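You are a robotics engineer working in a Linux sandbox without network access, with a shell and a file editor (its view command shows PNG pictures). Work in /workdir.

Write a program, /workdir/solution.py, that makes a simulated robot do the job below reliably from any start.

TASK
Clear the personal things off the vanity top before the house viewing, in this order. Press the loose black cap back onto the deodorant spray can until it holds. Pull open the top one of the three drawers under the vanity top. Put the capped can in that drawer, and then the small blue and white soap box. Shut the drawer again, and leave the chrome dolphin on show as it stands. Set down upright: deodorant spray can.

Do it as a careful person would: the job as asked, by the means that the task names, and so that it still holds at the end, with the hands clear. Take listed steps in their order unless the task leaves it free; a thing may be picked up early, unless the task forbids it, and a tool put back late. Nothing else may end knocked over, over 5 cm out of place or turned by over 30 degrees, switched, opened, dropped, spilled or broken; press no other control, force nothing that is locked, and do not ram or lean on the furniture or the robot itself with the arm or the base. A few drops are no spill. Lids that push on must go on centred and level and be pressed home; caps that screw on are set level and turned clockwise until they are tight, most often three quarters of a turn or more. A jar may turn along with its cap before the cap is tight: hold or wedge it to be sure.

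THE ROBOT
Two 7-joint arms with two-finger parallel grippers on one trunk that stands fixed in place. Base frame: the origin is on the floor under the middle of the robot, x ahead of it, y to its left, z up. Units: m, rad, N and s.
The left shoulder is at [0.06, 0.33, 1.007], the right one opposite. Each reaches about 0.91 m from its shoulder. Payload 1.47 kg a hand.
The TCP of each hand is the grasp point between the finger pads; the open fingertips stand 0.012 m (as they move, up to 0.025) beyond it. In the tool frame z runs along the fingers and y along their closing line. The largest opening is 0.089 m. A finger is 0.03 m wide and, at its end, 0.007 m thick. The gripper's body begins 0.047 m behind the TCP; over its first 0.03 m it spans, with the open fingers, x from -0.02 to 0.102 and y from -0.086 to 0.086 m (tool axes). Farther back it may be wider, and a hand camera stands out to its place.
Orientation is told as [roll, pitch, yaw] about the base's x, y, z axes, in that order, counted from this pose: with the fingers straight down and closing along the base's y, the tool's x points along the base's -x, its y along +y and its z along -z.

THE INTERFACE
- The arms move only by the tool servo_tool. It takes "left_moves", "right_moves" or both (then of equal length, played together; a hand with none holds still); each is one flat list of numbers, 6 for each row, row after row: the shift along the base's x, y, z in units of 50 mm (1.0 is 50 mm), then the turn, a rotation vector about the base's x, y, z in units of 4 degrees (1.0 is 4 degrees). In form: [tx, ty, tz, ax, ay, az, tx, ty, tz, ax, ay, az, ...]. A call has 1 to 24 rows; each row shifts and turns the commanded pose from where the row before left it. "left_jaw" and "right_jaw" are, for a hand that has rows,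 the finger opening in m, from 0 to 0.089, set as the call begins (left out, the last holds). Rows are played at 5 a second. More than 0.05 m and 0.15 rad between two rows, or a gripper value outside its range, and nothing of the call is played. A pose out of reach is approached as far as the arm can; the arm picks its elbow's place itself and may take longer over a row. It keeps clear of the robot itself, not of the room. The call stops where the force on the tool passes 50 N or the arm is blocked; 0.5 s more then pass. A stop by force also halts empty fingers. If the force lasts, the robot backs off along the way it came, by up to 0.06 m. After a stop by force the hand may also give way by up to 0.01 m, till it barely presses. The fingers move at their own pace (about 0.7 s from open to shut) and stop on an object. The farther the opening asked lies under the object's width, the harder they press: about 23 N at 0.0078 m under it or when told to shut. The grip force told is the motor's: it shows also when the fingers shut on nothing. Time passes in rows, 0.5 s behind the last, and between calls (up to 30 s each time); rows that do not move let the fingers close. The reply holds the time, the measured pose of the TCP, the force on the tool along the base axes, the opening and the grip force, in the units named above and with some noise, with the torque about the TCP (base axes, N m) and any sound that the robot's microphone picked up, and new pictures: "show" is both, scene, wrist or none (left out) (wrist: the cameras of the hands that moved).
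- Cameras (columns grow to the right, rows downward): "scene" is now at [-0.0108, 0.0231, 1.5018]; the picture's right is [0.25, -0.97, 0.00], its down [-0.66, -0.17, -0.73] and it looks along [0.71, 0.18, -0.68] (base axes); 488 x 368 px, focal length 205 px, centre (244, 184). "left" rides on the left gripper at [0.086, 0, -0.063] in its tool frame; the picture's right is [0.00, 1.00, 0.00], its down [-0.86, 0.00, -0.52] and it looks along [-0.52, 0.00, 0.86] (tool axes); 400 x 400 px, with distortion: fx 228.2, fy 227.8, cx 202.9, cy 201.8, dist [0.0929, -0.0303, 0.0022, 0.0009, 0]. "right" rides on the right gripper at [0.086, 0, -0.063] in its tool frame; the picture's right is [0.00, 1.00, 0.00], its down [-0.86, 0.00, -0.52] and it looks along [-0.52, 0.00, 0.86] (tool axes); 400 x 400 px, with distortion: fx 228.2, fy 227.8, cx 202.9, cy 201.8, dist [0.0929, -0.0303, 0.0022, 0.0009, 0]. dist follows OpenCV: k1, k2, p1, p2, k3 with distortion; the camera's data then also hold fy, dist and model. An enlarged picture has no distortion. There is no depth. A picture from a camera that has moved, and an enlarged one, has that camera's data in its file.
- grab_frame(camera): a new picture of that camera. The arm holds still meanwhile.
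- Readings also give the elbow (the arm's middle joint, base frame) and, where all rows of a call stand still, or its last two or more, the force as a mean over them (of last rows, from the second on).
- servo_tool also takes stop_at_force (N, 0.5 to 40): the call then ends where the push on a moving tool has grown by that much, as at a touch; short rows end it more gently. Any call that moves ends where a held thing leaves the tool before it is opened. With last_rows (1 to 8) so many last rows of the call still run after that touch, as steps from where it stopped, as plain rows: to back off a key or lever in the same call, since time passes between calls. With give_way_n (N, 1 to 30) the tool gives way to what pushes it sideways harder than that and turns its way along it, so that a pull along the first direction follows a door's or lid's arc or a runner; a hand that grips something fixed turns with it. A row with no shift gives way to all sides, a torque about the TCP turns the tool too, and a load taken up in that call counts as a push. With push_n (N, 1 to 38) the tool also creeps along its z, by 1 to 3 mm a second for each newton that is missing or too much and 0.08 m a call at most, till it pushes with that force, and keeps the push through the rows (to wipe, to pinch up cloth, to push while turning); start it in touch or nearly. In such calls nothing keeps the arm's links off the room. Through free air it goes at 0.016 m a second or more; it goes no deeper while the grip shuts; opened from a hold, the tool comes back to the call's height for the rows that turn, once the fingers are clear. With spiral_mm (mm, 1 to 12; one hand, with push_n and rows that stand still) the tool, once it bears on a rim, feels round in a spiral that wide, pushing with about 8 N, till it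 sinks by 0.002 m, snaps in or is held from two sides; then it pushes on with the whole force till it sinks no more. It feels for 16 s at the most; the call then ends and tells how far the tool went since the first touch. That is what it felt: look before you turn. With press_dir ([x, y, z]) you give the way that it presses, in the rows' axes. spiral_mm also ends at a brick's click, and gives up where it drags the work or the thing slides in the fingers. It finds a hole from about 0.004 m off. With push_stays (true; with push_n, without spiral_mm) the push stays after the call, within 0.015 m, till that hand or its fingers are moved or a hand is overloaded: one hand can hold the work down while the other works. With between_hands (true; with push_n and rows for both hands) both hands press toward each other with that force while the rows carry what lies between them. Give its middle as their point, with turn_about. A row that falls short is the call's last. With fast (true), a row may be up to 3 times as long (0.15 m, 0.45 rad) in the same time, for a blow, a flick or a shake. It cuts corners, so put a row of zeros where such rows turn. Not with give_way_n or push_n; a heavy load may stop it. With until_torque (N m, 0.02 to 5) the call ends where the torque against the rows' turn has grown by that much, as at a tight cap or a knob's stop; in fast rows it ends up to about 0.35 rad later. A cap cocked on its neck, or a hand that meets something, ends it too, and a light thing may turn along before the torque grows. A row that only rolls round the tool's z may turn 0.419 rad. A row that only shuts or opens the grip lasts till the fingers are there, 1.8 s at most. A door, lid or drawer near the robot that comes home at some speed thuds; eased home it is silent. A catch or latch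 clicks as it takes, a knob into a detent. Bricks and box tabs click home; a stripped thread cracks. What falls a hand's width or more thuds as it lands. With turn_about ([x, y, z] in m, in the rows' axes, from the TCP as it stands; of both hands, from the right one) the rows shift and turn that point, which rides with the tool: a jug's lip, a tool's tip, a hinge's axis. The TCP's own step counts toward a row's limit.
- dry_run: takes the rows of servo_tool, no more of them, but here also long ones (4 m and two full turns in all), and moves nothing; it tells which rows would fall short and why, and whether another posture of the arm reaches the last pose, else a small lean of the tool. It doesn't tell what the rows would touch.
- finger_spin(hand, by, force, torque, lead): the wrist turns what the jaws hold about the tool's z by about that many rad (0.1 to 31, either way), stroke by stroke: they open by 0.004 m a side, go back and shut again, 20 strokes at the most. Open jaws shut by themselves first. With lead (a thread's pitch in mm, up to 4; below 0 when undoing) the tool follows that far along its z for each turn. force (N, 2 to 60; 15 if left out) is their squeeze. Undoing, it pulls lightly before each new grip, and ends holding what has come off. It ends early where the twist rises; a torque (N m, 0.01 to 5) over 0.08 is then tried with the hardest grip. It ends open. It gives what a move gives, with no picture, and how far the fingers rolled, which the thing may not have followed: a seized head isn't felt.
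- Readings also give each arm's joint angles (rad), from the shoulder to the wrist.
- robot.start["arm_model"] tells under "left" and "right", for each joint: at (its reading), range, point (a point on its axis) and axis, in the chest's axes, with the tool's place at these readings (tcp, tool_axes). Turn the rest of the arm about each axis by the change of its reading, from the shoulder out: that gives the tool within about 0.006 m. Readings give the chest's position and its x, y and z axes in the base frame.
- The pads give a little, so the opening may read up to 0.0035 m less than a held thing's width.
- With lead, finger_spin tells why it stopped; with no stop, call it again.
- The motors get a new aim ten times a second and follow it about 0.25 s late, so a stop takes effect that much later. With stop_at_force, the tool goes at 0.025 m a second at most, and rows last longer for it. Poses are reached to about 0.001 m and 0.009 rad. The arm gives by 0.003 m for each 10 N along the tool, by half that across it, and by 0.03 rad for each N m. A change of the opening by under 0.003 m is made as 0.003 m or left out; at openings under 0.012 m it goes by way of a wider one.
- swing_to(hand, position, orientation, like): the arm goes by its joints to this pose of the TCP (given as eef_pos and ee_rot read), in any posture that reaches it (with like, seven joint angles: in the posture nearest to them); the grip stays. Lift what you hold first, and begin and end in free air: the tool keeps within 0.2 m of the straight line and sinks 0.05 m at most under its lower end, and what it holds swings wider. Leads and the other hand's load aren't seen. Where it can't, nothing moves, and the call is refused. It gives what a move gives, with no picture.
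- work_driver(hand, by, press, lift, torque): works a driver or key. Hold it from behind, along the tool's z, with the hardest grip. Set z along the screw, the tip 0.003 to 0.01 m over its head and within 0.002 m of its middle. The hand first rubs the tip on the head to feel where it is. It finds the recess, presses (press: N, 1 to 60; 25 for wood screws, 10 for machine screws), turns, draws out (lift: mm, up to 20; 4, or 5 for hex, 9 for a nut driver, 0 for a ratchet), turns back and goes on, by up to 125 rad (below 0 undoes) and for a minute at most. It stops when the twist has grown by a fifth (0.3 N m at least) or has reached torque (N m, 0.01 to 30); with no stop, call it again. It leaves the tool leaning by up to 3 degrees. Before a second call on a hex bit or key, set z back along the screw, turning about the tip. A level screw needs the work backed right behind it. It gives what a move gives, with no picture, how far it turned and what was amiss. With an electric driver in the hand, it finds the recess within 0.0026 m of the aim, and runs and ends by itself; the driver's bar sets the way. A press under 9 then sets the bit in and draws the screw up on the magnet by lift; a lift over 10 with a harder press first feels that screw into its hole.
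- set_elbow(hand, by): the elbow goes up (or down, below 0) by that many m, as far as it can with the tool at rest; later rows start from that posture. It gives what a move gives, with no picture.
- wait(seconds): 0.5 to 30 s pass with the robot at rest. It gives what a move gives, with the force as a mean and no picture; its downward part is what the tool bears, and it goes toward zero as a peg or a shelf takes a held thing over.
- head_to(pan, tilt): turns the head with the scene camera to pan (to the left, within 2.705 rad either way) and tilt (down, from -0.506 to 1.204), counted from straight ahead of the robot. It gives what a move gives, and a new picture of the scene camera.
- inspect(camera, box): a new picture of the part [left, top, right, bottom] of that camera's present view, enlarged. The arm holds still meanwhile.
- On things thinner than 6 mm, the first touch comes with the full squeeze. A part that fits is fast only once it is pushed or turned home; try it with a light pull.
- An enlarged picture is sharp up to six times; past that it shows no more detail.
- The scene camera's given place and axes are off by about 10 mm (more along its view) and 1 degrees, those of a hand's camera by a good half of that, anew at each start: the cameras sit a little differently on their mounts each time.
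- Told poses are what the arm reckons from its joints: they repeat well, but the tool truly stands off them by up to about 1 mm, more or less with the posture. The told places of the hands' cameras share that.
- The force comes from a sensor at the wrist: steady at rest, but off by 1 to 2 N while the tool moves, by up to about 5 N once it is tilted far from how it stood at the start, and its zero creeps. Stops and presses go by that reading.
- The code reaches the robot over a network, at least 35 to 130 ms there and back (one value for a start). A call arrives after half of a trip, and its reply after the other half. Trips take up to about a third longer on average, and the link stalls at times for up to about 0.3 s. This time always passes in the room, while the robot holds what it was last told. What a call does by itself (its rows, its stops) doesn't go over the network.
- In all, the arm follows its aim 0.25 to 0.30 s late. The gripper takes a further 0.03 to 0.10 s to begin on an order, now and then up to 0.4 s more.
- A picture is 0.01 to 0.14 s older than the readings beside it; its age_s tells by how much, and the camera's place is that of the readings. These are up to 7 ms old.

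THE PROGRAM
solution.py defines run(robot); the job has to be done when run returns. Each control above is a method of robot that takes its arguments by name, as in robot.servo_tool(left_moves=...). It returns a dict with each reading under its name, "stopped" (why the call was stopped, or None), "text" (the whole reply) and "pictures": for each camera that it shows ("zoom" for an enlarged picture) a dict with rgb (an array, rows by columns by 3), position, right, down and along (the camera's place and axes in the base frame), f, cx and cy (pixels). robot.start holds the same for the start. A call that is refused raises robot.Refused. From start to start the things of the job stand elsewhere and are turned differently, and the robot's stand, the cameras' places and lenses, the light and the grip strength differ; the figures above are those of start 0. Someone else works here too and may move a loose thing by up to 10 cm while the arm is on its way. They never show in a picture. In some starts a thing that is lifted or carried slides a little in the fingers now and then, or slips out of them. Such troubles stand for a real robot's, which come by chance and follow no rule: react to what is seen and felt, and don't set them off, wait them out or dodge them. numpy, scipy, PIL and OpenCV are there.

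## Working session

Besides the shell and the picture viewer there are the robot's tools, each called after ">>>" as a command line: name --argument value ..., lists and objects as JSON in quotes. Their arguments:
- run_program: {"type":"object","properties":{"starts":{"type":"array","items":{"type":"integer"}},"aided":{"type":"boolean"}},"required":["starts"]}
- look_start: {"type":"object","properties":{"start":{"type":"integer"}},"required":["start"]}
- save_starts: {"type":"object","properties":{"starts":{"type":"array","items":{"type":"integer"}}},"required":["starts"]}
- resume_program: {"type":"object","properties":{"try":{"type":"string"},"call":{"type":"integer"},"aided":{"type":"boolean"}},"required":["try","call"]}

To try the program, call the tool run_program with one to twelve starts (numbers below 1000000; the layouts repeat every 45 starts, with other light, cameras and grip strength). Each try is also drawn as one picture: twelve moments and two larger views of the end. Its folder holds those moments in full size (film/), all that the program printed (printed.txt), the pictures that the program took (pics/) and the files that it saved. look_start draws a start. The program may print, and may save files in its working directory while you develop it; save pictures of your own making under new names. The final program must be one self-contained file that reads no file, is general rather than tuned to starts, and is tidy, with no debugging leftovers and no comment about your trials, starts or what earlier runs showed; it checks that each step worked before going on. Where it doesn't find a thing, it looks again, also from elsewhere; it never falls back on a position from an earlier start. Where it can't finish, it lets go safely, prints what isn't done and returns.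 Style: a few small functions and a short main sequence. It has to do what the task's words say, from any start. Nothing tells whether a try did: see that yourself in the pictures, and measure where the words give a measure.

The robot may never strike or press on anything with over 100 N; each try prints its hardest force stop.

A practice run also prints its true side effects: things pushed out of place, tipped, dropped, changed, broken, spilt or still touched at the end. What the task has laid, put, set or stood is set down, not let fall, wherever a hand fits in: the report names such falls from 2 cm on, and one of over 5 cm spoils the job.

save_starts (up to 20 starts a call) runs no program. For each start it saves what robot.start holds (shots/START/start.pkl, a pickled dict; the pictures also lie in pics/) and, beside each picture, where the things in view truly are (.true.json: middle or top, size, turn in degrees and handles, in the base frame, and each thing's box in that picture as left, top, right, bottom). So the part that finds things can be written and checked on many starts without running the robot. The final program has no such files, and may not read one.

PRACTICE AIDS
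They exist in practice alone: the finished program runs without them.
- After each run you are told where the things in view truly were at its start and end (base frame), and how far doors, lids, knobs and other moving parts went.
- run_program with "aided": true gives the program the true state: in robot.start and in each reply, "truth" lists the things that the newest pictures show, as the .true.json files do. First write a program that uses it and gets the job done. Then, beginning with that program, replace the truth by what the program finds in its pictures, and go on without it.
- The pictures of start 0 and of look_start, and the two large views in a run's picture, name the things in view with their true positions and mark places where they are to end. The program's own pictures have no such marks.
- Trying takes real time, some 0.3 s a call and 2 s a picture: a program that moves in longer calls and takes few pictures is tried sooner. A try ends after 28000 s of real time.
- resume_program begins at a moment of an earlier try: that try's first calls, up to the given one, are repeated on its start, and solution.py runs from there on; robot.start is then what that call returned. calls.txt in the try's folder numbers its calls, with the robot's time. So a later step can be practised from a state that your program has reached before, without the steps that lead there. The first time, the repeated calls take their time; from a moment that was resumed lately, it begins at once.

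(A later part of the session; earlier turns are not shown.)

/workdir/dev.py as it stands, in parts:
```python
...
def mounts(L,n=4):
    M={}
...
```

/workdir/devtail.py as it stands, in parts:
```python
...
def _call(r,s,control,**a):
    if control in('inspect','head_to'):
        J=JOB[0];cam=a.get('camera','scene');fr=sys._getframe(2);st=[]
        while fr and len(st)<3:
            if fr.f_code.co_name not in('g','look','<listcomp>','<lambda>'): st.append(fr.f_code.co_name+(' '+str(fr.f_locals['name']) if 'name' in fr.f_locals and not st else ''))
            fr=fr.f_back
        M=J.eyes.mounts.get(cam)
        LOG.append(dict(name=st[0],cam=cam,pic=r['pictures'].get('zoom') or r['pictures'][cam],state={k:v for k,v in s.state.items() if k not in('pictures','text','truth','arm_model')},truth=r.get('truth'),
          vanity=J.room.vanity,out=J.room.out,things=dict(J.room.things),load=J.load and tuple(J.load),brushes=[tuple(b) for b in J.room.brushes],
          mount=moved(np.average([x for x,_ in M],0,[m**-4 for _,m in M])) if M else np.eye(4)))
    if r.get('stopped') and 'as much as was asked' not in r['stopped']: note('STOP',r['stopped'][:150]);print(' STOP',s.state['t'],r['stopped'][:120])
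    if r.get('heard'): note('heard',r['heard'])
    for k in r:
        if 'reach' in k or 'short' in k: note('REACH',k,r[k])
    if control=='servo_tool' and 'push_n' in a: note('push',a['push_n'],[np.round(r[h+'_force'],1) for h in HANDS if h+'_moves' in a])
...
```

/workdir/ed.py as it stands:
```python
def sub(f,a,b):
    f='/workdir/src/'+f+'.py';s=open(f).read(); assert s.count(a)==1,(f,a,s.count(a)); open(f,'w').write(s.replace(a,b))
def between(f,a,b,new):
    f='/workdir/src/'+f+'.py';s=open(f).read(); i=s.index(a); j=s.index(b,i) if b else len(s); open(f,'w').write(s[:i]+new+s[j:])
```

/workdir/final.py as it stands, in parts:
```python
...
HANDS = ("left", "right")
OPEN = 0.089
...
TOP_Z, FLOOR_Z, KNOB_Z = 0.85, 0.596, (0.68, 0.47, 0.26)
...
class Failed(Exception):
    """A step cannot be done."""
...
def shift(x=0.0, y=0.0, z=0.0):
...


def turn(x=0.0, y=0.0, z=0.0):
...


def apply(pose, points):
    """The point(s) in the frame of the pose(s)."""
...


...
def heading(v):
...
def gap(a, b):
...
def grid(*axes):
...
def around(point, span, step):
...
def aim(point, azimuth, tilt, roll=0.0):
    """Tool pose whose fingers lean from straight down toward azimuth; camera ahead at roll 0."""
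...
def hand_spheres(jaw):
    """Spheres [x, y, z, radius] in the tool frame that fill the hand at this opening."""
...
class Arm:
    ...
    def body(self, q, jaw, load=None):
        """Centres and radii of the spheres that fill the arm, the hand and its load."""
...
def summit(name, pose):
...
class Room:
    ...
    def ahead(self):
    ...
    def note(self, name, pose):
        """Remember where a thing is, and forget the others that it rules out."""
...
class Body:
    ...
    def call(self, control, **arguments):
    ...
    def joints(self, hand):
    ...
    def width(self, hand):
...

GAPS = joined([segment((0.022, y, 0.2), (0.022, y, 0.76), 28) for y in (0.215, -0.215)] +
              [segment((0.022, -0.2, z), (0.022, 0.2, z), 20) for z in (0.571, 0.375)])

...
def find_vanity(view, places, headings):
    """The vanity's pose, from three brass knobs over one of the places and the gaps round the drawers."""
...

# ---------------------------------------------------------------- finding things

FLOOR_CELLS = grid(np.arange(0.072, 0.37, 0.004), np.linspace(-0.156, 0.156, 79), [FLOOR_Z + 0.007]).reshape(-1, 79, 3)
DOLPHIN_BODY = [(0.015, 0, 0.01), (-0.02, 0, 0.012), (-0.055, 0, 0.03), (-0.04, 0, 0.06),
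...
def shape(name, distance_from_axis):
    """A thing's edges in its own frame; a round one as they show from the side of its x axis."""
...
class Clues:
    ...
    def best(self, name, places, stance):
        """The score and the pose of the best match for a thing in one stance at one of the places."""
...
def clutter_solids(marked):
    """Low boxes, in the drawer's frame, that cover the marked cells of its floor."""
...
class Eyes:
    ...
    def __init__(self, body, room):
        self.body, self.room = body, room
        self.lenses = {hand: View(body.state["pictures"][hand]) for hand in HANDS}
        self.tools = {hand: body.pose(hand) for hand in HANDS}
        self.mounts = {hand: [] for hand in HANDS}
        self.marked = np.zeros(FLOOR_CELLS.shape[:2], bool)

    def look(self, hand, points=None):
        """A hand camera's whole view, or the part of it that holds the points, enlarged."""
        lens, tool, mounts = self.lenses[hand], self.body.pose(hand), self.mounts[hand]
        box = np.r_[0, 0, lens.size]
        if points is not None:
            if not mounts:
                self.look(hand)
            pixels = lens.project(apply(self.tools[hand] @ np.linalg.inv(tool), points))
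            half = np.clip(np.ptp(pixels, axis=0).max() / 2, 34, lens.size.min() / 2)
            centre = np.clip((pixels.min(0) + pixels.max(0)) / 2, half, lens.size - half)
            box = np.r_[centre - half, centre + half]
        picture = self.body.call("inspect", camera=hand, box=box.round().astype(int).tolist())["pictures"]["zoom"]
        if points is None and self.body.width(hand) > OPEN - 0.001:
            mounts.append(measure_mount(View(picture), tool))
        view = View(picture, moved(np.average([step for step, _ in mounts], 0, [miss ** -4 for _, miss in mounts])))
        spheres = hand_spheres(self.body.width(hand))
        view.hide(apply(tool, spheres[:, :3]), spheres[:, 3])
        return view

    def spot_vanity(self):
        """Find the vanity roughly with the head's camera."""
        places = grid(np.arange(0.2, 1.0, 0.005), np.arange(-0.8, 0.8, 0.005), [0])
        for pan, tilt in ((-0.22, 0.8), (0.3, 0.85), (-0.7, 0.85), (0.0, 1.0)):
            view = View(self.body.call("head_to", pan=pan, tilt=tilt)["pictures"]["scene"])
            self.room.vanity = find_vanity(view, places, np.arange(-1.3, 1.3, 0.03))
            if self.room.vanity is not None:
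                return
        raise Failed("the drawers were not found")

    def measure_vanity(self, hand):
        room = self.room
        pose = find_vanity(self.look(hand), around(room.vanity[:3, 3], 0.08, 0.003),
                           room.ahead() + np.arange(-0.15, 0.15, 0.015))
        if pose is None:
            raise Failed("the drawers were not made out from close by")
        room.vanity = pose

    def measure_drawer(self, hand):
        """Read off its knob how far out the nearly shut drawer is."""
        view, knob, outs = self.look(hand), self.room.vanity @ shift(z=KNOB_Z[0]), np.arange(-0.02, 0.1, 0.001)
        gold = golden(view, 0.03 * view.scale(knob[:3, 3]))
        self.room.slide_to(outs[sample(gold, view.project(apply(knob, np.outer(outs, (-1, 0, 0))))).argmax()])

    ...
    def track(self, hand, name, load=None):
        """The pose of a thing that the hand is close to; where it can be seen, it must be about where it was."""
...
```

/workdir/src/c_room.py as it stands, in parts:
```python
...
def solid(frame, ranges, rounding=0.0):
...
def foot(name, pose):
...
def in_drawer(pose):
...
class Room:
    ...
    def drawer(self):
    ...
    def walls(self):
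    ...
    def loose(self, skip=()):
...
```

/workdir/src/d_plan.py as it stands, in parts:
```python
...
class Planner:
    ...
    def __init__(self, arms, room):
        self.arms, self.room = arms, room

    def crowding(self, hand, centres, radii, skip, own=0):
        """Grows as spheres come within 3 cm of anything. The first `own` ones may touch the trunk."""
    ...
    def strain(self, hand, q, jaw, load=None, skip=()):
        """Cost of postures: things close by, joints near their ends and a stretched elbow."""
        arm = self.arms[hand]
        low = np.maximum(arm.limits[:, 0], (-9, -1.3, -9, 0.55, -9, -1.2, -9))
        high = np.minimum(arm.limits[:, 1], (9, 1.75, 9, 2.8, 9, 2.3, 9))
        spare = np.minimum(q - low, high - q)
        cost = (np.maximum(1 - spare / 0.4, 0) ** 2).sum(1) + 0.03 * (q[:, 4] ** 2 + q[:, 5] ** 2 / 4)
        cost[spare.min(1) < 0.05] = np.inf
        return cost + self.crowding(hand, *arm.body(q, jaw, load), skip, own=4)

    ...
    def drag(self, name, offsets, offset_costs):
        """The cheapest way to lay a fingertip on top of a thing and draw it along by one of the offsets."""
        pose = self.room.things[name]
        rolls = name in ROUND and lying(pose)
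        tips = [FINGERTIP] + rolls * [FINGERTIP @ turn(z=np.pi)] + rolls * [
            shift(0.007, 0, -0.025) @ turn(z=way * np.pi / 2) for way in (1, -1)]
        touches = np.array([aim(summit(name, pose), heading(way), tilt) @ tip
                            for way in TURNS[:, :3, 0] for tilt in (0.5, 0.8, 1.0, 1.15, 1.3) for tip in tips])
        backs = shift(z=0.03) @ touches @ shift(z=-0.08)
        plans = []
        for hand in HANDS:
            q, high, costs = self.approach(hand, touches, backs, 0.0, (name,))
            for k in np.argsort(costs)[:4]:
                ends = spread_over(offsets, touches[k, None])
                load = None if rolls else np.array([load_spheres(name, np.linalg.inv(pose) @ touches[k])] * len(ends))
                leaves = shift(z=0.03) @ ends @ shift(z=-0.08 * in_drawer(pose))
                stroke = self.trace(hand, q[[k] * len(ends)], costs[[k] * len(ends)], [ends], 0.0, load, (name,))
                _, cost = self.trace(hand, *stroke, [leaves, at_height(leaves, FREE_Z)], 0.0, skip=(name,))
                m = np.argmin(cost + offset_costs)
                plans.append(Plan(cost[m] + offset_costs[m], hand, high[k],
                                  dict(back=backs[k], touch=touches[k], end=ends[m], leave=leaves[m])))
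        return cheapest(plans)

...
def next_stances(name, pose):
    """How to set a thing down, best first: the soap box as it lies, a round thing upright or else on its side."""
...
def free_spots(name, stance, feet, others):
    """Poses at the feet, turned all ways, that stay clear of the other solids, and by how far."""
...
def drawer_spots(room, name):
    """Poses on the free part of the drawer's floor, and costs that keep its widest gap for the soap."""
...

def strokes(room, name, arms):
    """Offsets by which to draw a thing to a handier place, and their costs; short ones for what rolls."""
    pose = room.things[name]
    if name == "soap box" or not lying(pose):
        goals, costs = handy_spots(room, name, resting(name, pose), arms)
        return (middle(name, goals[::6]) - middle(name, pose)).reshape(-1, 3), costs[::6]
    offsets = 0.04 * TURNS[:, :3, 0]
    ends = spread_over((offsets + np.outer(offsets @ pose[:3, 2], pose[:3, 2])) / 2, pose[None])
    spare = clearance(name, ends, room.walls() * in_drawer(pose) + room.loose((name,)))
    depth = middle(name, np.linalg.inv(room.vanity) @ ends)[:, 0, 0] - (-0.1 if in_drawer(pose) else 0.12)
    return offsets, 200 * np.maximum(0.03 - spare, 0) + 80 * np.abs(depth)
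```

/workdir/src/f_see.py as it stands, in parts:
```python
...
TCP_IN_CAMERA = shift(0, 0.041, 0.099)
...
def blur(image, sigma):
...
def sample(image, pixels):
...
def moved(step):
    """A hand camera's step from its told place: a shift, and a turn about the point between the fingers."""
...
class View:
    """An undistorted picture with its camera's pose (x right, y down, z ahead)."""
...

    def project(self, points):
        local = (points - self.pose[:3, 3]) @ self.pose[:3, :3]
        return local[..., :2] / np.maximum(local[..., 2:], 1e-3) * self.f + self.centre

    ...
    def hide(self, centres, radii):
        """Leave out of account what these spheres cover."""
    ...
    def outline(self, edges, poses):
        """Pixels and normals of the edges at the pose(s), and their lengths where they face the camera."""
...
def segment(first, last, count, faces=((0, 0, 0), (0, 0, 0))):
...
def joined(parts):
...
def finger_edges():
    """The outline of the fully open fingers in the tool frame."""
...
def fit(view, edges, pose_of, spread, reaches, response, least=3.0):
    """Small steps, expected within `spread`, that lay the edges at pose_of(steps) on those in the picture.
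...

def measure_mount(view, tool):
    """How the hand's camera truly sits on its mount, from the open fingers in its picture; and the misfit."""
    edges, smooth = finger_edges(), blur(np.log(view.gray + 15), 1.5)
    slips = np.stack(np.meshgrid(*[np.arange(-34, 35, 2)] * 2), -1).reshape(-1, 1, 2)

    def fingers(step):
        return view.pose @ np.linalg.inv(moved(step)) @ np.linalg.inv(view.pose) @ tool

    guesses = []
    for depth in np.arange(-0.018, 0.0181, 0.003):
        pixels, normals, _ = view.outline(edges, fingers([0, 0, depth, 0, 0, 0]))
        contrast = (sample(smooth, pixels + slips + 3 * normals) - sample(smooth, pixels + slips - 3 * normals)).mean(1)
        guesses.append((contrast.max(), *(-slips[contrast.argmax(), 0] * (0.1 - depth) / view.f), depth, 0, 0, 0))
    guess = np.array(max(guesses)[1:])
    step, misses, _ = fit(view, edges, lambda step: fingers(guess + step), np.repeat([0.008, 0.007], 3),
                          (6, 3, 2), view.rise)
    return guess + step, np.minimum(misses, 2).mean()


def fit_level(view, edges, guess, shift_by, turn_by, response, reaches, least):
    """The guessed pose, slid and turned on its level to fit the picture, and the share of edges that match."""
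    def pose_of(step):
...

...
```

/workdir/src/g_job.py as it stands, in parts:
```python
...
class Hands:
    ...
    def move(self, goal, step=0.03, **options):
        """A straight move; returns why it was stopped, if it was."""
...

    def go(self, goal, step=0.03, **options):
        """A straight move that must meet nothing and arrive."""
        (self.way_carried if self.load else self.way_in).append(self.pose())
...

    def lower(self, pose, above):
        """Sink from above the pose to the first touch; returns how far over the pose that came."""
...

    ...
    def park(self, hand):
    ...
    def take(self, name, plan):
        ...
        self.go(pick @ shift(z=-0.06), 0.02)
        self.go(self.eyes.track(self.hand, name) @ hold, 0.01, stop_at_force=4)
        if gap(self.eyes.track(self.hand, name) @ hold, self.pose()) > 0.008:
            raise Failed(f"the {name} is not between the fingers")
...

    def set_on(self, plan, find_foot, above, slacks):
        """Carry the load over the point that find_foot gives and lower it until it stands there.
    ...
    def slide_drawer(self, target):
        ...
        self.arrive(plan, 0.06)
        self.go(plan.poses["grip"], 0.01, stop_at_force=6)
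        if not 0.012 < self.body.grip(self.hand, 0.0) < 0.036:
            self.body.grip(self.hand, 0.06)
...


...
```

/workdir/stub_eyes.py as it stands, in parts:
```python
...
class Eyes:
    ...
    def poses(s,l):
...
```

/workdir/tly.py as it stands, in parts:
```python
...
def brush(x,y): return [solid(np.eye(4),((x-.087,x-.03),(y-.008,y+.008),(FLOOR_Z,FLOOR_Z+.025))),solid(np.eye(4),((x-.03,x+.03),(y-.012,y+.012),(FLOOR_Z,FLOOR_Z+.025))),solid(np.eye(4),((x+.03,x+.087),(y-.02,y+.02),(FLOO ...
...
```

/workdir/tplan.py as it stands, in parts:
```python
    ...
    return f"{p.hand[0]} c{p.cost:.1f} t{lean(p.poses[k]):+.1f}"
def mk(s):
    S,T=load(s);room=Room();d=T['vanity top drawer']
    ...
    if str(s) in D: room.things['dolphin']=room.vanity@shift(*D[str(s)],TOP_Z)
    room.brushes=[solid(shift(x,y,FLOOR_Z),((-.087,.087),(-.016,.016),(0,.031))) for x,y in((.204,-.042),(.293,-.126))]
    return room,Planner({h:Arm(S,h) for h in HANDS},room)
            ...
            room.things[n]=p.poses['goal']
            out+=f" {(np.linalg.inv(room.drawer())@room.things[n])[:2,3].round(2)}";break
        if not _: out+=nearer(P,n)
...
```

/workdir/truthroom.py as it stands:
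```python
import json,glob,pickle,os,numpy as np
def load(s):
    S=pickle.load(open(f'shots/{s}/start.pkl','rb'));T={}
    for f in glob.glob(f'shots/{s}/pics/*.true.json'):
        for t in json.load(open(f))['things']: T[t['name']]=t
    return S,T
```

View /workdir/v/a.png

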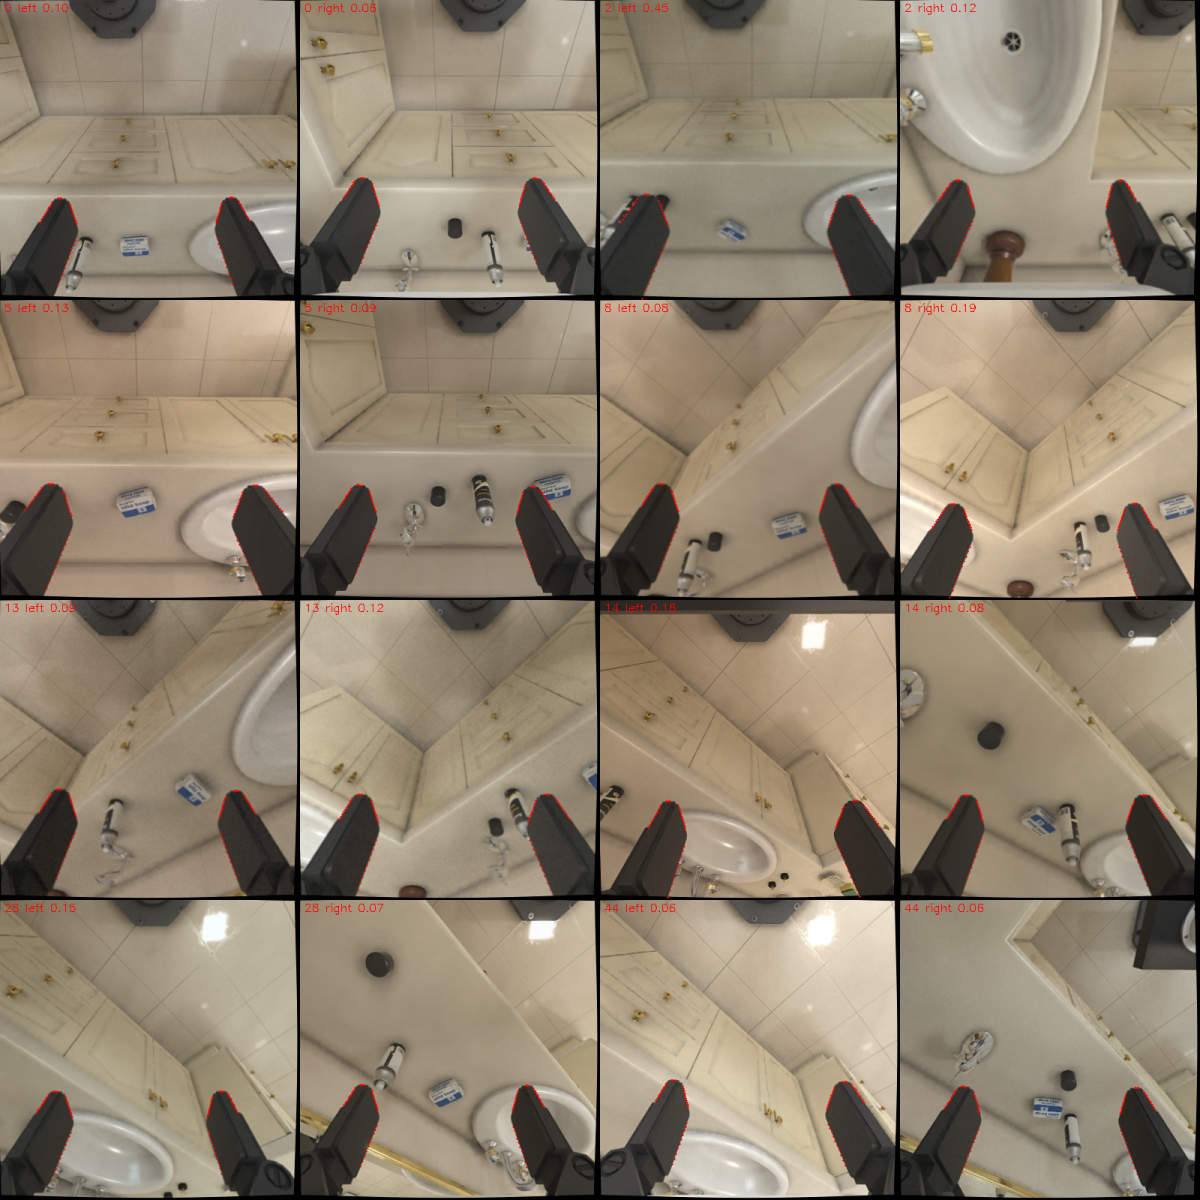

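```bash
cd /workdir && grep -h "track" runs/020_start5/notes.txt | cut -c1-120; grep -h track runs/020_start3/notes.txt | cut -c1-120; cat runs/021_start9/notes.txt | cut -c1-130 | tail -60
```

```text
68 #8 track cap -> cap [ 0.155 -0.212  0.85 ] 1.0 0.83 err [ 1. -1.] tilt 0
72 #9 track cap -> cap [ 0.155 -0.211  0.85 ] 1.0 0.8 err [ 1. -1.] tilt 0
75 #10 track cap -> cap [ 0.155 -0.211  0.85 ] 1.0 0.74 err [ 1. -1.] tilt 0
81 #11 track can -> can [ 0.107 -0.086  0.85 ] 1.0 0.66 err [ 2. -1.] tilt 0
94 #11 track can -> capped can [ 0.107 -0.086  0.85 ] 1.0 0 err [ 2. -1.] tilt 0
268 #23 track capped can -> capped can [ 0.106 -0.085  0.85 ] 1.0 0.94 err [-0.  1.] tilt 0
271 #24 track capped can -> capped can [ 0.107 -0.085  0.85 ] 1.0 0.89 err [-0.  0.] tilt 0
274 #25 track capped can -> capped can [ 0.107 -0.087  0.85 ] 1.0 0.61 err [-0. -2.] tilt 0
300 #25 track capped can -> capped can [-0.155 -0.105  0.596] 1.0 0.61 err [-261.  -19.] tilt 0
364 #34 track soap box -> soap box [0.118 0.132 0.85 ] 1.0 0.79 err [0. 0.] tilt 0
368 #35 track soap box -> soap box [0.117 0.131 0.85 ] 1.0 0.79 err [-0. -0.] tilt 0
371 #36 track soap box -> soap box [0.118 0.132 0.85 ] 1.0 0.72 err [0. 0.] tilt 0
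396 #36 track soap box -> soap box [-0.115  0.075  0.596] 1.0 0.72 err [-232.  -56.] tilt 0
68 #8 track cap -> cap [ 0.151 -0.207  0.85 ] 1.0 0.9 err [-1.  1.] tilt 0
71 #9 track cap -> cap [ 0.153 -0.207  0.85 ] 1.0 0.88 err [0. 2.] tilt 0
74 #10 track cap -> cap [ 0.154 -0.205  0.85 ] 1.0 0.81 err [2. 3.] tilt 0
80 #11 track can -> can [ 0.097 -0.101  0.85 ] 1.0 0.8 err [-2.  0.] tilt 0
93 #11 track can -> capped can [ 0.097 -0.101  0.85 ] 1.0 0 err [-2.  0.] tilt 0
247 #23 track capped can -> capped can [ 0.096 -0.102  0.85 ] 1.0 0.89 err [-1. -0.] tilt 0
250 #24 track capped can -> capped can [ 0.096 -0.101  0.85 ] 1.0 0.96 err [-0.  1.] tilt 0
253 #25 track capped can -> capped can [ 0.096 -0.102  0.85 ] 1.0 0.76 err [-0. -0.] tilt 0
352 #31 track capped can -> capped can [-0.193  0.033  0.596] 0.0 0.8 err [-0.  7.] tilt 90
362 lower -0.0024 [-0.  -0.1 -2.4]
366 push 7 [array([ 0.1, -0.4,  0.8])]
389 #33 examine capped can -> capped can [-0.18   0.059  0.596] 0.0 0.85 err [3. 7.] tilt 90
389 carry capped can None
389 carry capped can None
389 carry capped can None
389 drag capped can ('left', 8.6, [0.0])
409 #34 track capped can -> capped can [-0.183  0.059  0.596] 0.0 0.88 err [-1.  6.] tilt 90
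419 lower -0.0021 [ 1.   0.6 -2.1]
423 push 7 [array([ 1. , -1.8,  4.6])]
445 #36 examine capped can -> capped can [-0.156  0.069  0.596] 0.0 0.81 err [2. 6.] tilt 90
445 carry capped can ('left', 6.4, [0.07, -1.5])
445 carry capped can ('left', 4.6, [0.23, 1.8])
470 #37 track capped can -> capped can [-0.157  0.068  0.596] 0.0 0.8 err [1. 4.] tilt 90
474 #38 track capped can -> capped can [-0.158  0.069  0.596] 0.0 0.82 err [1. 5.] tilt 90
478 #39 track capped can -> capped can [-0.158  0.069  0.596] 0.0 0.45 err [0. 5.] tilt 90
490 heard thud
490 FAILED the capped can slipped out of the fingers
508 #41 examine capped can -> capped can [-0.056 -0.026  0.596] 0.0 0.77 err [7. 7.] tilt 99
508 carry capped can ('right', 4.8, [0.22, -1.35])
521 #42 track capped can -> capped can [-0.058 -0.026  0.596] 0.0 0.8 err [5. 7.] tilt 99
524 #43 track capped can -> capped can [-0.058 -0.027  0.596] 0.0 0.78 err [6. 6.] tilt 99
528 #44 track capped can -> capped can [-0.056 -0.029  0.596] 0.0 0.64 err [8. 4.] tilt 99
547 lower 0.0043 [-0.5  0.   4.3]
548 #44 track capped can -> capped can [-0.154  0.135  0.596] 1.0 0.64 err [-91. 168.] tilt 99
561 #46 examine capped can -> capped can [-0.146  0.105  0.596] 1.0 0.86 err [ 1. -1.] tilt 0
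567 #48 examine capped can -> capped can [-0.146  0.105  0.596] 1.0 0.86 err [ 1. -1.] tilt 0
573 #51 examine soap box -> soap box [0.155 0.003 0.85 ] 1.0 0.78 err [ 2. -1.] tilt 0
573 #52 examine dolphin -> dolphin [ 0.24  -0.437  0.85 ] 1.0 0.68 
573 carry soap box None
573 carry soap box ('left', 2.3, [0.7, 0.7])
605 #53 track soap box -> soap box [0.153 0.005 0.85 ] 1.0 0.83 err [-0.  1.] tilt 0
608 FAILED the soap box is no longer where it was
626 #56 examine capped can -> capped can [-0.146  0.105  0.596] 1.0 0.86 err [ 1. -1.] tilt 0
633 #59 examine soap box -> soap box [0.163 0.055 0.85 ] 1.0 0.78 err [ 2. -0.] tilt 0
633 #60 examine dolphin -> dolphin [ 0.24  -0.437  0.85 ] 1.0 0.67 
633 carry soap box None
633 carry soap box ('left', 2.3, [0.7, 0.7])
662 #61 track soap box -> soap box [0.161 0.056 0.85 ] 1.0 0.83 err [-0.  1.] tilt 0
666 #62 track soap box -> soap box [0.161 0.055 0.85 ] 1.0 0.82 err [0. 0.] tilt 0
669 #63 track soap box -> soap box [0.161 0.055 0.85 ] 1.0 0.82 err [0. 0.] tilt 0
675 FAILED the soap box slipped out of the fingers
694 #65 examine capped can -> capped can [-0.146  0.105  0.596] 1.0 0.86 err [ 1. -1.] tilt 0
716 #70 examine soap box -> soap box [ 0.119 -0.087  0.85 ] 1.0 0.77 err [1. 1.] tilt 0
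716 #71 examine dolphin -> dolphin [ 0.24  -0.437  0.85 ] 1.0 0.67 
716 carry soap box ('left', 5.8, [0.5, 0.5])
746 #72 track soap box -> soap box [ 0.117 -0.087  0.85 ] 1.0 0.81 err [-1.  1.] tilt 0
750 #73 track soap box -> soap box [ 0.117 -0.087  0.85 ] 1.0 0.82 err [-0.  1.] tilt 0
753 #74 track soap box -> soap box [ 0.118 -0.088  0.85 ] 1.0 0.83 err [0. 0.] tilt 0
786 lower 0.001 [ 1.1 -1.2  1. ]
787 #74 track soap box -> soap box [-0.074  0.045  0.596] 1.0 0.83 err [-192.  132.] tilt 0
811 #76 examine capped can -> capped can [-0.146  0.105  0.596] 1.0 0.87 err [ 1. -1.] tilt 0
811 #77 examine soap box -> soap box [-0.072  0.044  0.596] 1.0 0.83 err [1. 0.] tilt 0
811 slide 0.0 ('left', 12.2, [-0.0])
848 out 0.1178
854 slide 0.0 ('right', 0.4, [-0.95])
887 heard thud
887 out 0.0012
912 out 0.0
```

```bash
cd /workdir && python mm.py 21 4 44 33,34,35,38,41,44,47,49,50,52,53,54 0.9
```

```text
(no output)
```

View /workdir/v/a.png

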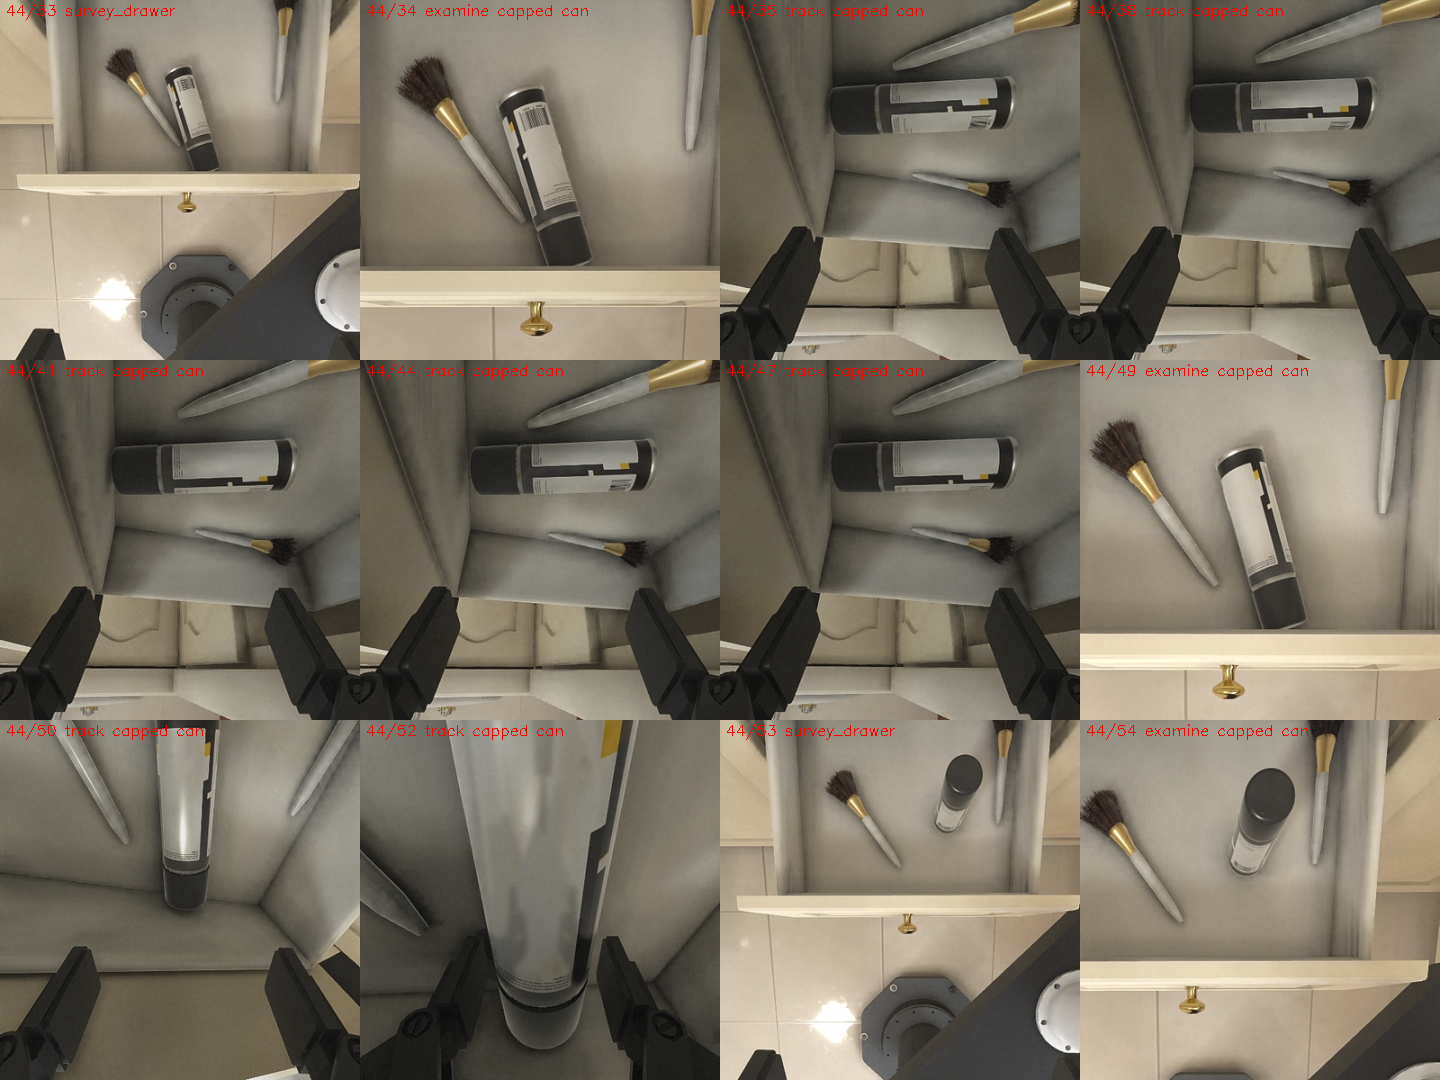

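```bash
cd /workdir && ls runs/021_start9; cat runs/021_start9/printed.txt; cat runs/021_start44/printed.txt; cat runs/021_start13/printed.txt; grep -n " 4[6-9][0-9]\.[0-9]" runs/021_start9/calls.txt | cut -c1-260 | head -30
```

```text
calls.txt
film
film.png
log.pkl
notes.txt
pics
printed.txt
solution.py
 dropped capped can [-0.15 -0.11  1.02]
 trouble 259.9 #25 the capped can slipped out of the fingers
 dropped capped can [-0.05 -0.05  0.97]
 trouble 489.7 #39 the capped can slipped out of the fingers
 trouble 608.4 #54 the soap box is no longer where it was
 dropped soap box [ 0.1  -0.15  0.91]
 trouble 675.4 #63 the soap box slipped out of the fingers
 t 914.3 pics 79 real 696
 trouble 242.4 #23 the capped can is no longer where it was
 dropped capped can [-0.05 -0.13  1.02]
 trouble 318.5 #32 the capped can slipped out of the fingers
 dropped capped can [ 0.06 -0.01  0.92]
 trouble 659.7 #52 the capped can slipped out of the fingers
 dropped soap box [0.06 0.06 0.91]
 trouble 815.6 #72 the soap box slipped out of the fingers
 trouble 1968.5 #201 the soap box slipped out of the fingers
Not done (the soap box slipped out of the fingers): put the soap box in, shut the drawer
 t 1968.5 pics 202 real 1566
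 dropped capped can [-0.15 -0.1   0.77]
 trouble 273.3 #26 the capped can slipped out of the fingers
 t 451.8 pics 42 real 370
197:197 460.4 s swing_to
198:198 463.0 s swing_to
199:199 464.9 s swing_to
200:200 466.9 s servo_tool
201:201 470.3 s servo_tool
202:202 470.3 s inspect
203:203 472.4 s servo_tool
204:204 474.0 s servo_tool
205:205 474.0 s inspect
206:206 477.6 s servo_tool
207:207 477.7 s inspect
208:208 479.4 s servo_tool
209:209 480.6 s servo_tool
210:210 482.0 s servo_tool
211:211 485.8 s servo_tool
212:212 488.1 s servo_tool
213:213 489.7 s servo_tool
214:214 491.7 s servo_tool
215:215 494.6 s swing_to
216:216 497.3 s swing_to
217:217 499.4 s swing_to
```

```bash
cd /workdir && cp -r src src_old3 && cat > e2.py <<'E'
from ed import *
# mount: weights per component
between('f_see','def measure_mount','def fit_level','''def measure_mount(view, tool):
    """How the hand's camera truly sits on its mount, from the open fingers in its picture; and a weight."""
    edges, smooth = finger_edges(), blur(np.log(view.gray + 15), 1.5)
    slips = grid(*[np.arange(-34, 35, 2)] * 2)[:, None]
    guesses = []
    for depth in np.arange(-0.018, 0.0181, 0.003):
        pixels, normals, _ = view.outline(edges, view.seen_after([0, 0, depth, 0, 0, 0], tool))
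        outside, inside = (sample(smooth, pixels + slips + side * normals) for side in (3, -3))
        contrast = (outside - inside).mean(1)
        slip = slips[contrast.argmax(), 0] * (TCP_IN_CAMERA[2, 3] - depth) / view.f
        guesses.append((contrast.max(), *-slip, depth, 0, 0, 0))
    guess = np.array(max(guesses)[1:])
    step, misses, _ = fit(view, edges, lambda step: view.seen_after(guess + step, tool),
                          np.repeat([0.008, 0.007], 3), (6, 3, 2), view.rise)
    return guess + step, np.full(6, max(np.minimum(misses, 2).mean(), 0.08) ** -4)


''')
sub('f_see','''    def project(self, points):''','''    def seen_after(self, step, pose):
        """Where a pose would seem to be if the camera were moved by this step."""
        return self.pose @ np.linalg.inv(self.pose @ moved(step)) @ pose

    def project(self, points):''')
sub('f_find','''GAPS = joined([segment((0.022, y, 0.2), (0.022, y, 0.76), 28) for y in (0.215, -0.215)] +
              [segment((0.022, -0.2, z), (0.022, 0.2, z), 20) for z in (0.571, 0.375)])''',
'''GAPS = joined([segment((0.021, y, 0.2), (0.021, y, 0.76), 28) for y in (0.215, -0.215)] +
              [segment((0.021, -0.2, z), (0.021, 0.2, z), 20) for z in (0.571, 0.375)])''')
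sub('f_find','''

# ---------------------------------------------------------------- finding things''','''

def square_up(view, vanity):
    """The vanity's pose and the turn of the hand's camera that together fit the gaps best."""
    def pose_of(step):
        return view.seen_after(np.r_[0, 0, 0, step[3:]], vanity @ shift(*step[:2]) @ turn(z=step[2]))

    step, _, _ = fit(view, GAPS, pose_of, np.r_[0.02, 0.02, 0.05, [0.012] * 3], (3, 2, 1.5), view.groove, 2.0)
    return vanity @ shift(*step[:2]) @ turn(z=step[2]), np.r_[0, 0, 0, step[3:]]


# ---------------------------------------------------------------- finding things''')
between('f_eyes','''        self.mounts = {hand''','''    def spot_vanity''','''        self.mounts = {hand: [] for hand in HANDS}
        self.marked = np.zeros(FLOOR_CELLS.shape[:2], bool)

    def mount(self, hand):
        steps, weights = zip(*self.mounts[hand])
        return np.average(steps, 0, weights)

    def look(self, hand, points=None):
        """A hand camera's whole view, or the part of it that holds the points, enlarged."""
        lens, tool = self.lenses[hand], self.body.pose(hand)
        box = np.r_[0, 0, lens.size]
        if points is not None:
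            pixels = lens.project(apply(self.tools[hand] @ np.linalg.inv(tool), points))
            half = np.clip(np.ptp(pixels, axis=0).max() / 2, 34, lens.size.min() / 2)
            centre = np.clip((pixels.min(0) + pixels.max(0)) / 2, half, lens.size - half)
            box = np.r_[centre - half, centre + half]
        picture = self.body.call("inspect", camera=hand, box=box.round().astype(int).tolist())["pictures"]["zoom"]
        if points is None and (self.body.width(hand) > OPEN - 0.001 or not self.mounts[hand]):
            self.mounts[hand].append(measure_mount(View(picture), tool))
        view, spheres = View(picture, moved(self.mount(hand))), hand_spheres(self.body.width(hand))
        view.hide(apply(tool, spheres[:, :3]), spheres[:, 3])
        return view

''')
between('f_eyes','''    def measure_vanity''','''    def measure_drawer''','''    def measure_vanity(self, hand):
        room, view = self.room, self.look(hand)
        pose = find_vanity(view, around(room.vanity[:3, 3], 0.08, 0.003), room.ahead() + np.arange(-0.15, 0.15, 0.015))
        if pose is None:
            raise Failed("the drawers were not made out from close by")
        room.vanity, trim = square_up(view, pose)
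        self.mounts[hand].append((self.mount(hand) + trim, np.array([0, 0, 0, 1e5, 1e5, 0])))

''')
sub('g_job','''        for hand in HANDS:
            self.park(hand)
        self.eyes.spot''','''        for hand in HANDS:
            self.eyes.look(hand)
            self.park(hand)
        self.eyes.spot''')
# snags
sub('d_plan','''        self.arms, self.room = arms, room
''','''        self.arms, self.room = arms, room
        self.snags = {hand: [] for hand in HANDS}  # postures in which an arm met something unforeseen
''')
sub('d_plan','''        cost[spare.min(1) < 0.05] = np.inf
''','''        cost += sum(4 * np.maximum(1 - np.abs(q - snag).max(1) / 0.4, 0) for snag in self.snags[hand])
        cost[spare.min(1) < 0.05] = np.inf
''')
sub('d_plan','things close by, joints near their ends and a stretched elbow','things close by, joints near their ends, a stretched elbow and known snags')
between('g_job','''    def go(self''','''    def lower''','''    def go(self, goal, step=0.03, slack=0.0, **options):
        """A straight move that must arrive; it may end at a touch only within the slack of the goal."""
        (self.way_carried if self.load else self.way_in).append(self.pose())
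        stopped = self.move(goal, step, **options)
        if not stopped and 0.0015 < gap(self.pose(), goal) < 0.02:
            stopped = self.move(goal, step, **options)
        if gap(self.pose(), goal) > (slack if stopped else 0.006):
            self.plan.snags[self.hand].append(self.body.joints(self.hand))
            raise Failed(stopped or "a move fell short")
        if stopped:
            self.move(self.pose() @ shift(z=-0.003))

''')
sub('g_job','''        self.go(self.eyes.track(self.hand, name) @ hold, 0.01, stop_at_force=4)
        if gap(self.eyes.track(self.hand, name) @ hold, self.pose()) > 0.008:''','''        self.go(self.eyes.track(self.hand, name) @ hold, 0.01, slack=0.005, stop_at_force=4)
        if gap(self.eyes.track(self.hand, name) @ hold, self.pose()) > 0.01:''')
sub('g_job','''        self.go(plan.poses["grip"], 0.01, stop_at_force=6)
''','''        self.go(plan.poses["grip"], 0.01, slack=0.012, stop_at_force=5)
''')
# roll
sub('d_plan','''        touches = np.array([aim(summit(name, pose), heading(way), tilt) @ tip
''','''        point = summit(name, pose) - rolls * rolled(pose, offsets[np.argmin(offset_costs)]) / 4
        touches = np.array([aim(point, heading(way), tilt) @ tip
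''')
sub('d_plan','''def strokes(room''','''def rolled(pose, offsets):
    """The part of the offset(s) that runs across a lying round thing."""
    return offsets - np.multiply.outer(offsets @ pose[:3, 2], pose[:3, 2])


def strokes(room''')
sub('d_plan','''(offsets + np.outer(offsets @ pose[:3, 2], pose[:3, 2])) / 2, pose[None])''','''offsets - rolled(pose, offsets) / 2, pose[None])''')
E
python e2.py && sed -i 's/mount=moved(np.average(\[x for x,_ in M\],0,\[m\*\*-4 for _,m in M\])) if M/mount=moved(J.eyes.mount(cam)) if M/' devtail.py && grep -n "mount=" devtail.py
```

```text
21:          mount=moved(J.eyes.mount(cam)) if M else np.eye(4)))
```

```bash
cd /workdir && export OMP_NUM_THREADS=1 OPENBLAS_NUM_THREADS=1 && cat > e3.py <<'E'
from ed import *
between('f_find','def clutter_solids',None,'''def clutter_solids(marked):
    """Low boxes, in the drawer's frame, that cover the marked cells of its floor; narrow ones are lower."""
    count, labels = cv2.connectedComponents(marked.astype(np.uint8))
    boxes = []
    for cells in (FLOOR_CELLS[labels == k] for k in range(1, count) if (labels == k).sum() > 25):
        frame = turn(z=heading(np.linalg.eigh(np.cov(cells.T))[1][:, -1]))
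        cells = np.array(sorted((cells @ frame[:3, :3]).tolist()))
        for part in np.array_split(cells, int(1 + np.ptp(cells[:, 0]) / 0.045)):
            (x0, y0, _), (x1, y1, _) = part.min(0) - 0.003, part.max(0) + 0.003
            boxes.append(solid(frame, ((x0, x1), (y0, y1), (FLOOR_Z, FLOOR_Z + min(0.6 * (y1 - y0), 0.025)))))
    return boxes
''')
between('d_plan','def drawer_spots','def handy_spots','''def drawer_spots(room, name):
    """Poses on the drawer's floor or, for the soap box, on what lies there; the costs keep a gap for the soap."""
    others = room.walls() + room.loose((name,))
    feet = [room.drawer() @ shift(x, y, FLOOR_Z) for x in np.arange(0.1, max(room.out - 0.03, 0.121), 0.02)
            for y in np.arange(-0.135, 0.14, 0.03)]
    raised = [shift(z=0.03) @ pose for pose in feet] * (name == "soap box")
    goals, spare = free_spots(name, next_stances(name, room.things[name])[0], feet + raised, others)
    costs = np.maximum(1 - spare / 0.03, 0) ** 2 + 5 * (foot(name, goals)[:, 0, 2] > FLOOR_Z + 0.01)
    if name != "soap box" and not in_drawer(room.things.get("soap box", room.vanity @ shift(z=TOP_Z))):
        gaps, widths = free_spots("soap box", np.eye(4), feet, others)
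        for widest in gaps[np.argsort(widths)[-1:]]:
            costs += 25 * np.maximum(0.2 - np.linalg.norm(goals[:, :3, 3] - widest[:3, 3], axis=1), 0)
    return goals, costs


''')
E
grep -n "def height" -A2 src/c_room.py; cat tly.py
```

```text
65:def height(name, pose):
66-    return np.abs(pose[2, :3]) @ SIZES[name]
67-
from tplan import *
# true-ish brushes (drawer frame): segments with radius
def brush(x,y): return [solid(np.eye(4),((x-.087,x-.03),(y-.008,y+.008),(FLOOR_Z,FLOOR_Z+.025))),solid(np.eye(4),((x-.03,x+.03),(y-.012,y+.012),(FLOOR_Z,FLOOR_Z+.025))),solid(np.eye(4),((x+.03,x+.087),(y-.02,y+.02),(FLOOR_Z,FLOOR_Z+.025)))]
def sample_pose(rng,room,n='capped can'):
    obs=[solid(room.drawer(),r) for r in DRAWER[1:4]]+[solid(room.drawer(),((.385,.4),(-.2,.2),(.5,.7)))]+room.loose((n,))
    def gapof(p): return min(distance(apply(p,grid([0],[0],np.linspace(.02,.146,12))),b).min() for b in obs)-.023
    while 1:
        a=rng.uniform(0,6.283);f=np.array([rng.uniform(.1,.25),rng.uniform(-.14,.1)])
        c=f+rng.uniform(.03,.11)*np.array([np.cos(a),np.sin(a)])
        p=room.drawer()@shift(*c,FLOOR_Z)@turn(z=a)@resting(n,turn(y=np.pi/2))
        if abs(c[1])>.16 or c[0]<.07 or gapof(p)<0: continue
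        if rng.random()<.7:
            d=rng.choice([-1,1])*p[:3,1]*.002
            while gapof(shift(*d)@p)>0: p=shift(*d)@p
        return p
if __name__=='__main__':
  for s in map(int,sys.argv[1:]):
    rng=np.random.default_rng(s);room,P=mk(s);n='capped can'
    del room.things['cap'],room.things['can'];room.slide_to(room.travel());room.brushes=brush(.204,-.042)+brush(.293,-.126)
    for k in range(12):
        room.things[n]=p=sample_pose(rng,room);V=np.linalg.inv(room.drawer())@p;t=time.time()
        o=''
        for _ in range(8):
            a=P.carry(n,*drawer_spots(room,n))
            if a: o+=' OK '+desc(a)+desc(a,'place')[-5:];break
            o+=nearer(P,n)
            if 'stuck' in o: break
        print(s,k,middle(n,V)[:2].round(3),round(np.degrees(heading(V[:3,2]))),o,f'{time.time()-t:.0f}s',flush=True)
```

```bash
cd /workdir && export OMP_NUM_THREADS=1 OPENBLAS_NUM_THREADS=1 && python - <<'E'
s=open('e3.py').read()
s=s.replace('''    goals, spare = free_spots(name, next_stances(name, room.things[name])[0], feet + raised, others)
    costs = np.maximum(1 - spare / 0.03, 0) ** 2 + 5 * (foot(name, goals)[:, 0, 2] > FLOOR_Z + 0.01)
''','''    stance = next_stances(name, room.things[name])[0]
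    goals, spare = free_spots(name, stance, feet + raised, others)
    costs = np.maximum(1 - spare / 0.03, 0) ** 2 + 5 * (goals[:, 2, 3] - stance[2, 3] > FLOOR_Z + 0.01)
''')
s+='''
sub('g_job',"""        self.set_on(plan, lambda: foot(name, plan.poses["goal"]), 0.035, [0.032])
""","""        goal = plan.poses["goal"]
        self.set_on(plan, lambda: (*foot(name, goal)[:2], FLOOR_Z if in_drawer(goal) else TOP_Z), 0.04, [0.036])
""")
sub('g_job',"""        self.room.note(name, plan.poses["goal"])
""","""        self.room.note(name, goal)
""")
'''
exec(s)
s=open('tplan.py').read()
s=s.replace("room.brushes=[solid(shift(x,y,FLOOR_Z),((-.087,.087),(-.016,.016),(0,.031))) for x,y in((.204,-.042),(.293,-.126))]","room.brushes=brush(.204,-.042)+brush(.293,-.126)")
s=s.replace("def mk(s):","def brush(x,y): return [solid(np.eye(4),((x+a,x+b),(y-w,y+w),(FLOOR_Z,FLOOR_Z+min(1.2*w,.025)))) for a,b,w in((-.09,-.03,.011),(-.03,.03,.014),(.03,.09,.022))]\ndef mk(s):")
s=s.replace("[:2,3].round(2)}\";break","[:3,3].round(3)}\";break")
open('tplan.py','w').write(s)
s=open('tly.py').read()
import re
s=re.sub(r"def brush.*\n","",s);open('tly.py','w').write(s)
E
(python tplan.py $(seq 0 2 44) > /tmp/p0.txt & python tplan.py $(seq 1 2 44) > /tmp/p1.txt; wait); sort -n /tmp/p0.txt /tmp/p1.txt | cut -c1-260
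```

```text
 1 vr c0.0 t+0.6 | cap NONE (move l c4.1 t+0.5) | cap r c1.4 t+1.1 | open 0.275 rK0.28 | capp l c2.0 t+0.5 [ 0.12  -0.105  0.596] | soap l c2.1 t+0.7 [0.16  0.075 0.596] | shut rK0.00 14sTraceback (most recent call last):
  File "/workdir/tplan.py", line 53, in <module>
    if not _: out+=nearer(P,n)
                   ~~~~~~^^^^^
  File "/workdir/tplan.py", line 23, in nearer
    p=P.drag(n,*strokes(room,n,P.arms)) if height(n,pose)<.1 else None
      ~~~~~~^^^^^^^^^^^^^^^^^^^^^^^^^^^
  File "<string>", line 525, in drag
ValueError: operands could not be broadcast together with shapes (6400,) (80,) 
Traceback (most recent call last):
  File "/workdir/tplan.py", line 53, in <module>
    if not _: out+=nearer(P,n)
                   ~~~~~~^^^^^
  File "/workdir/tplan.py", line 23, in nearer
    p=P.drag(n,*strokes(room,n,P.arms)) if height(n,pose)<.1 else None
      ~~~~~~^^^^^^^^^^^^^^^^^^^^^^^^^^^
  File "<string>", line 525, in drag
ValueError: operands could not be broadcast together with shapes (6084,) (78,) 
```

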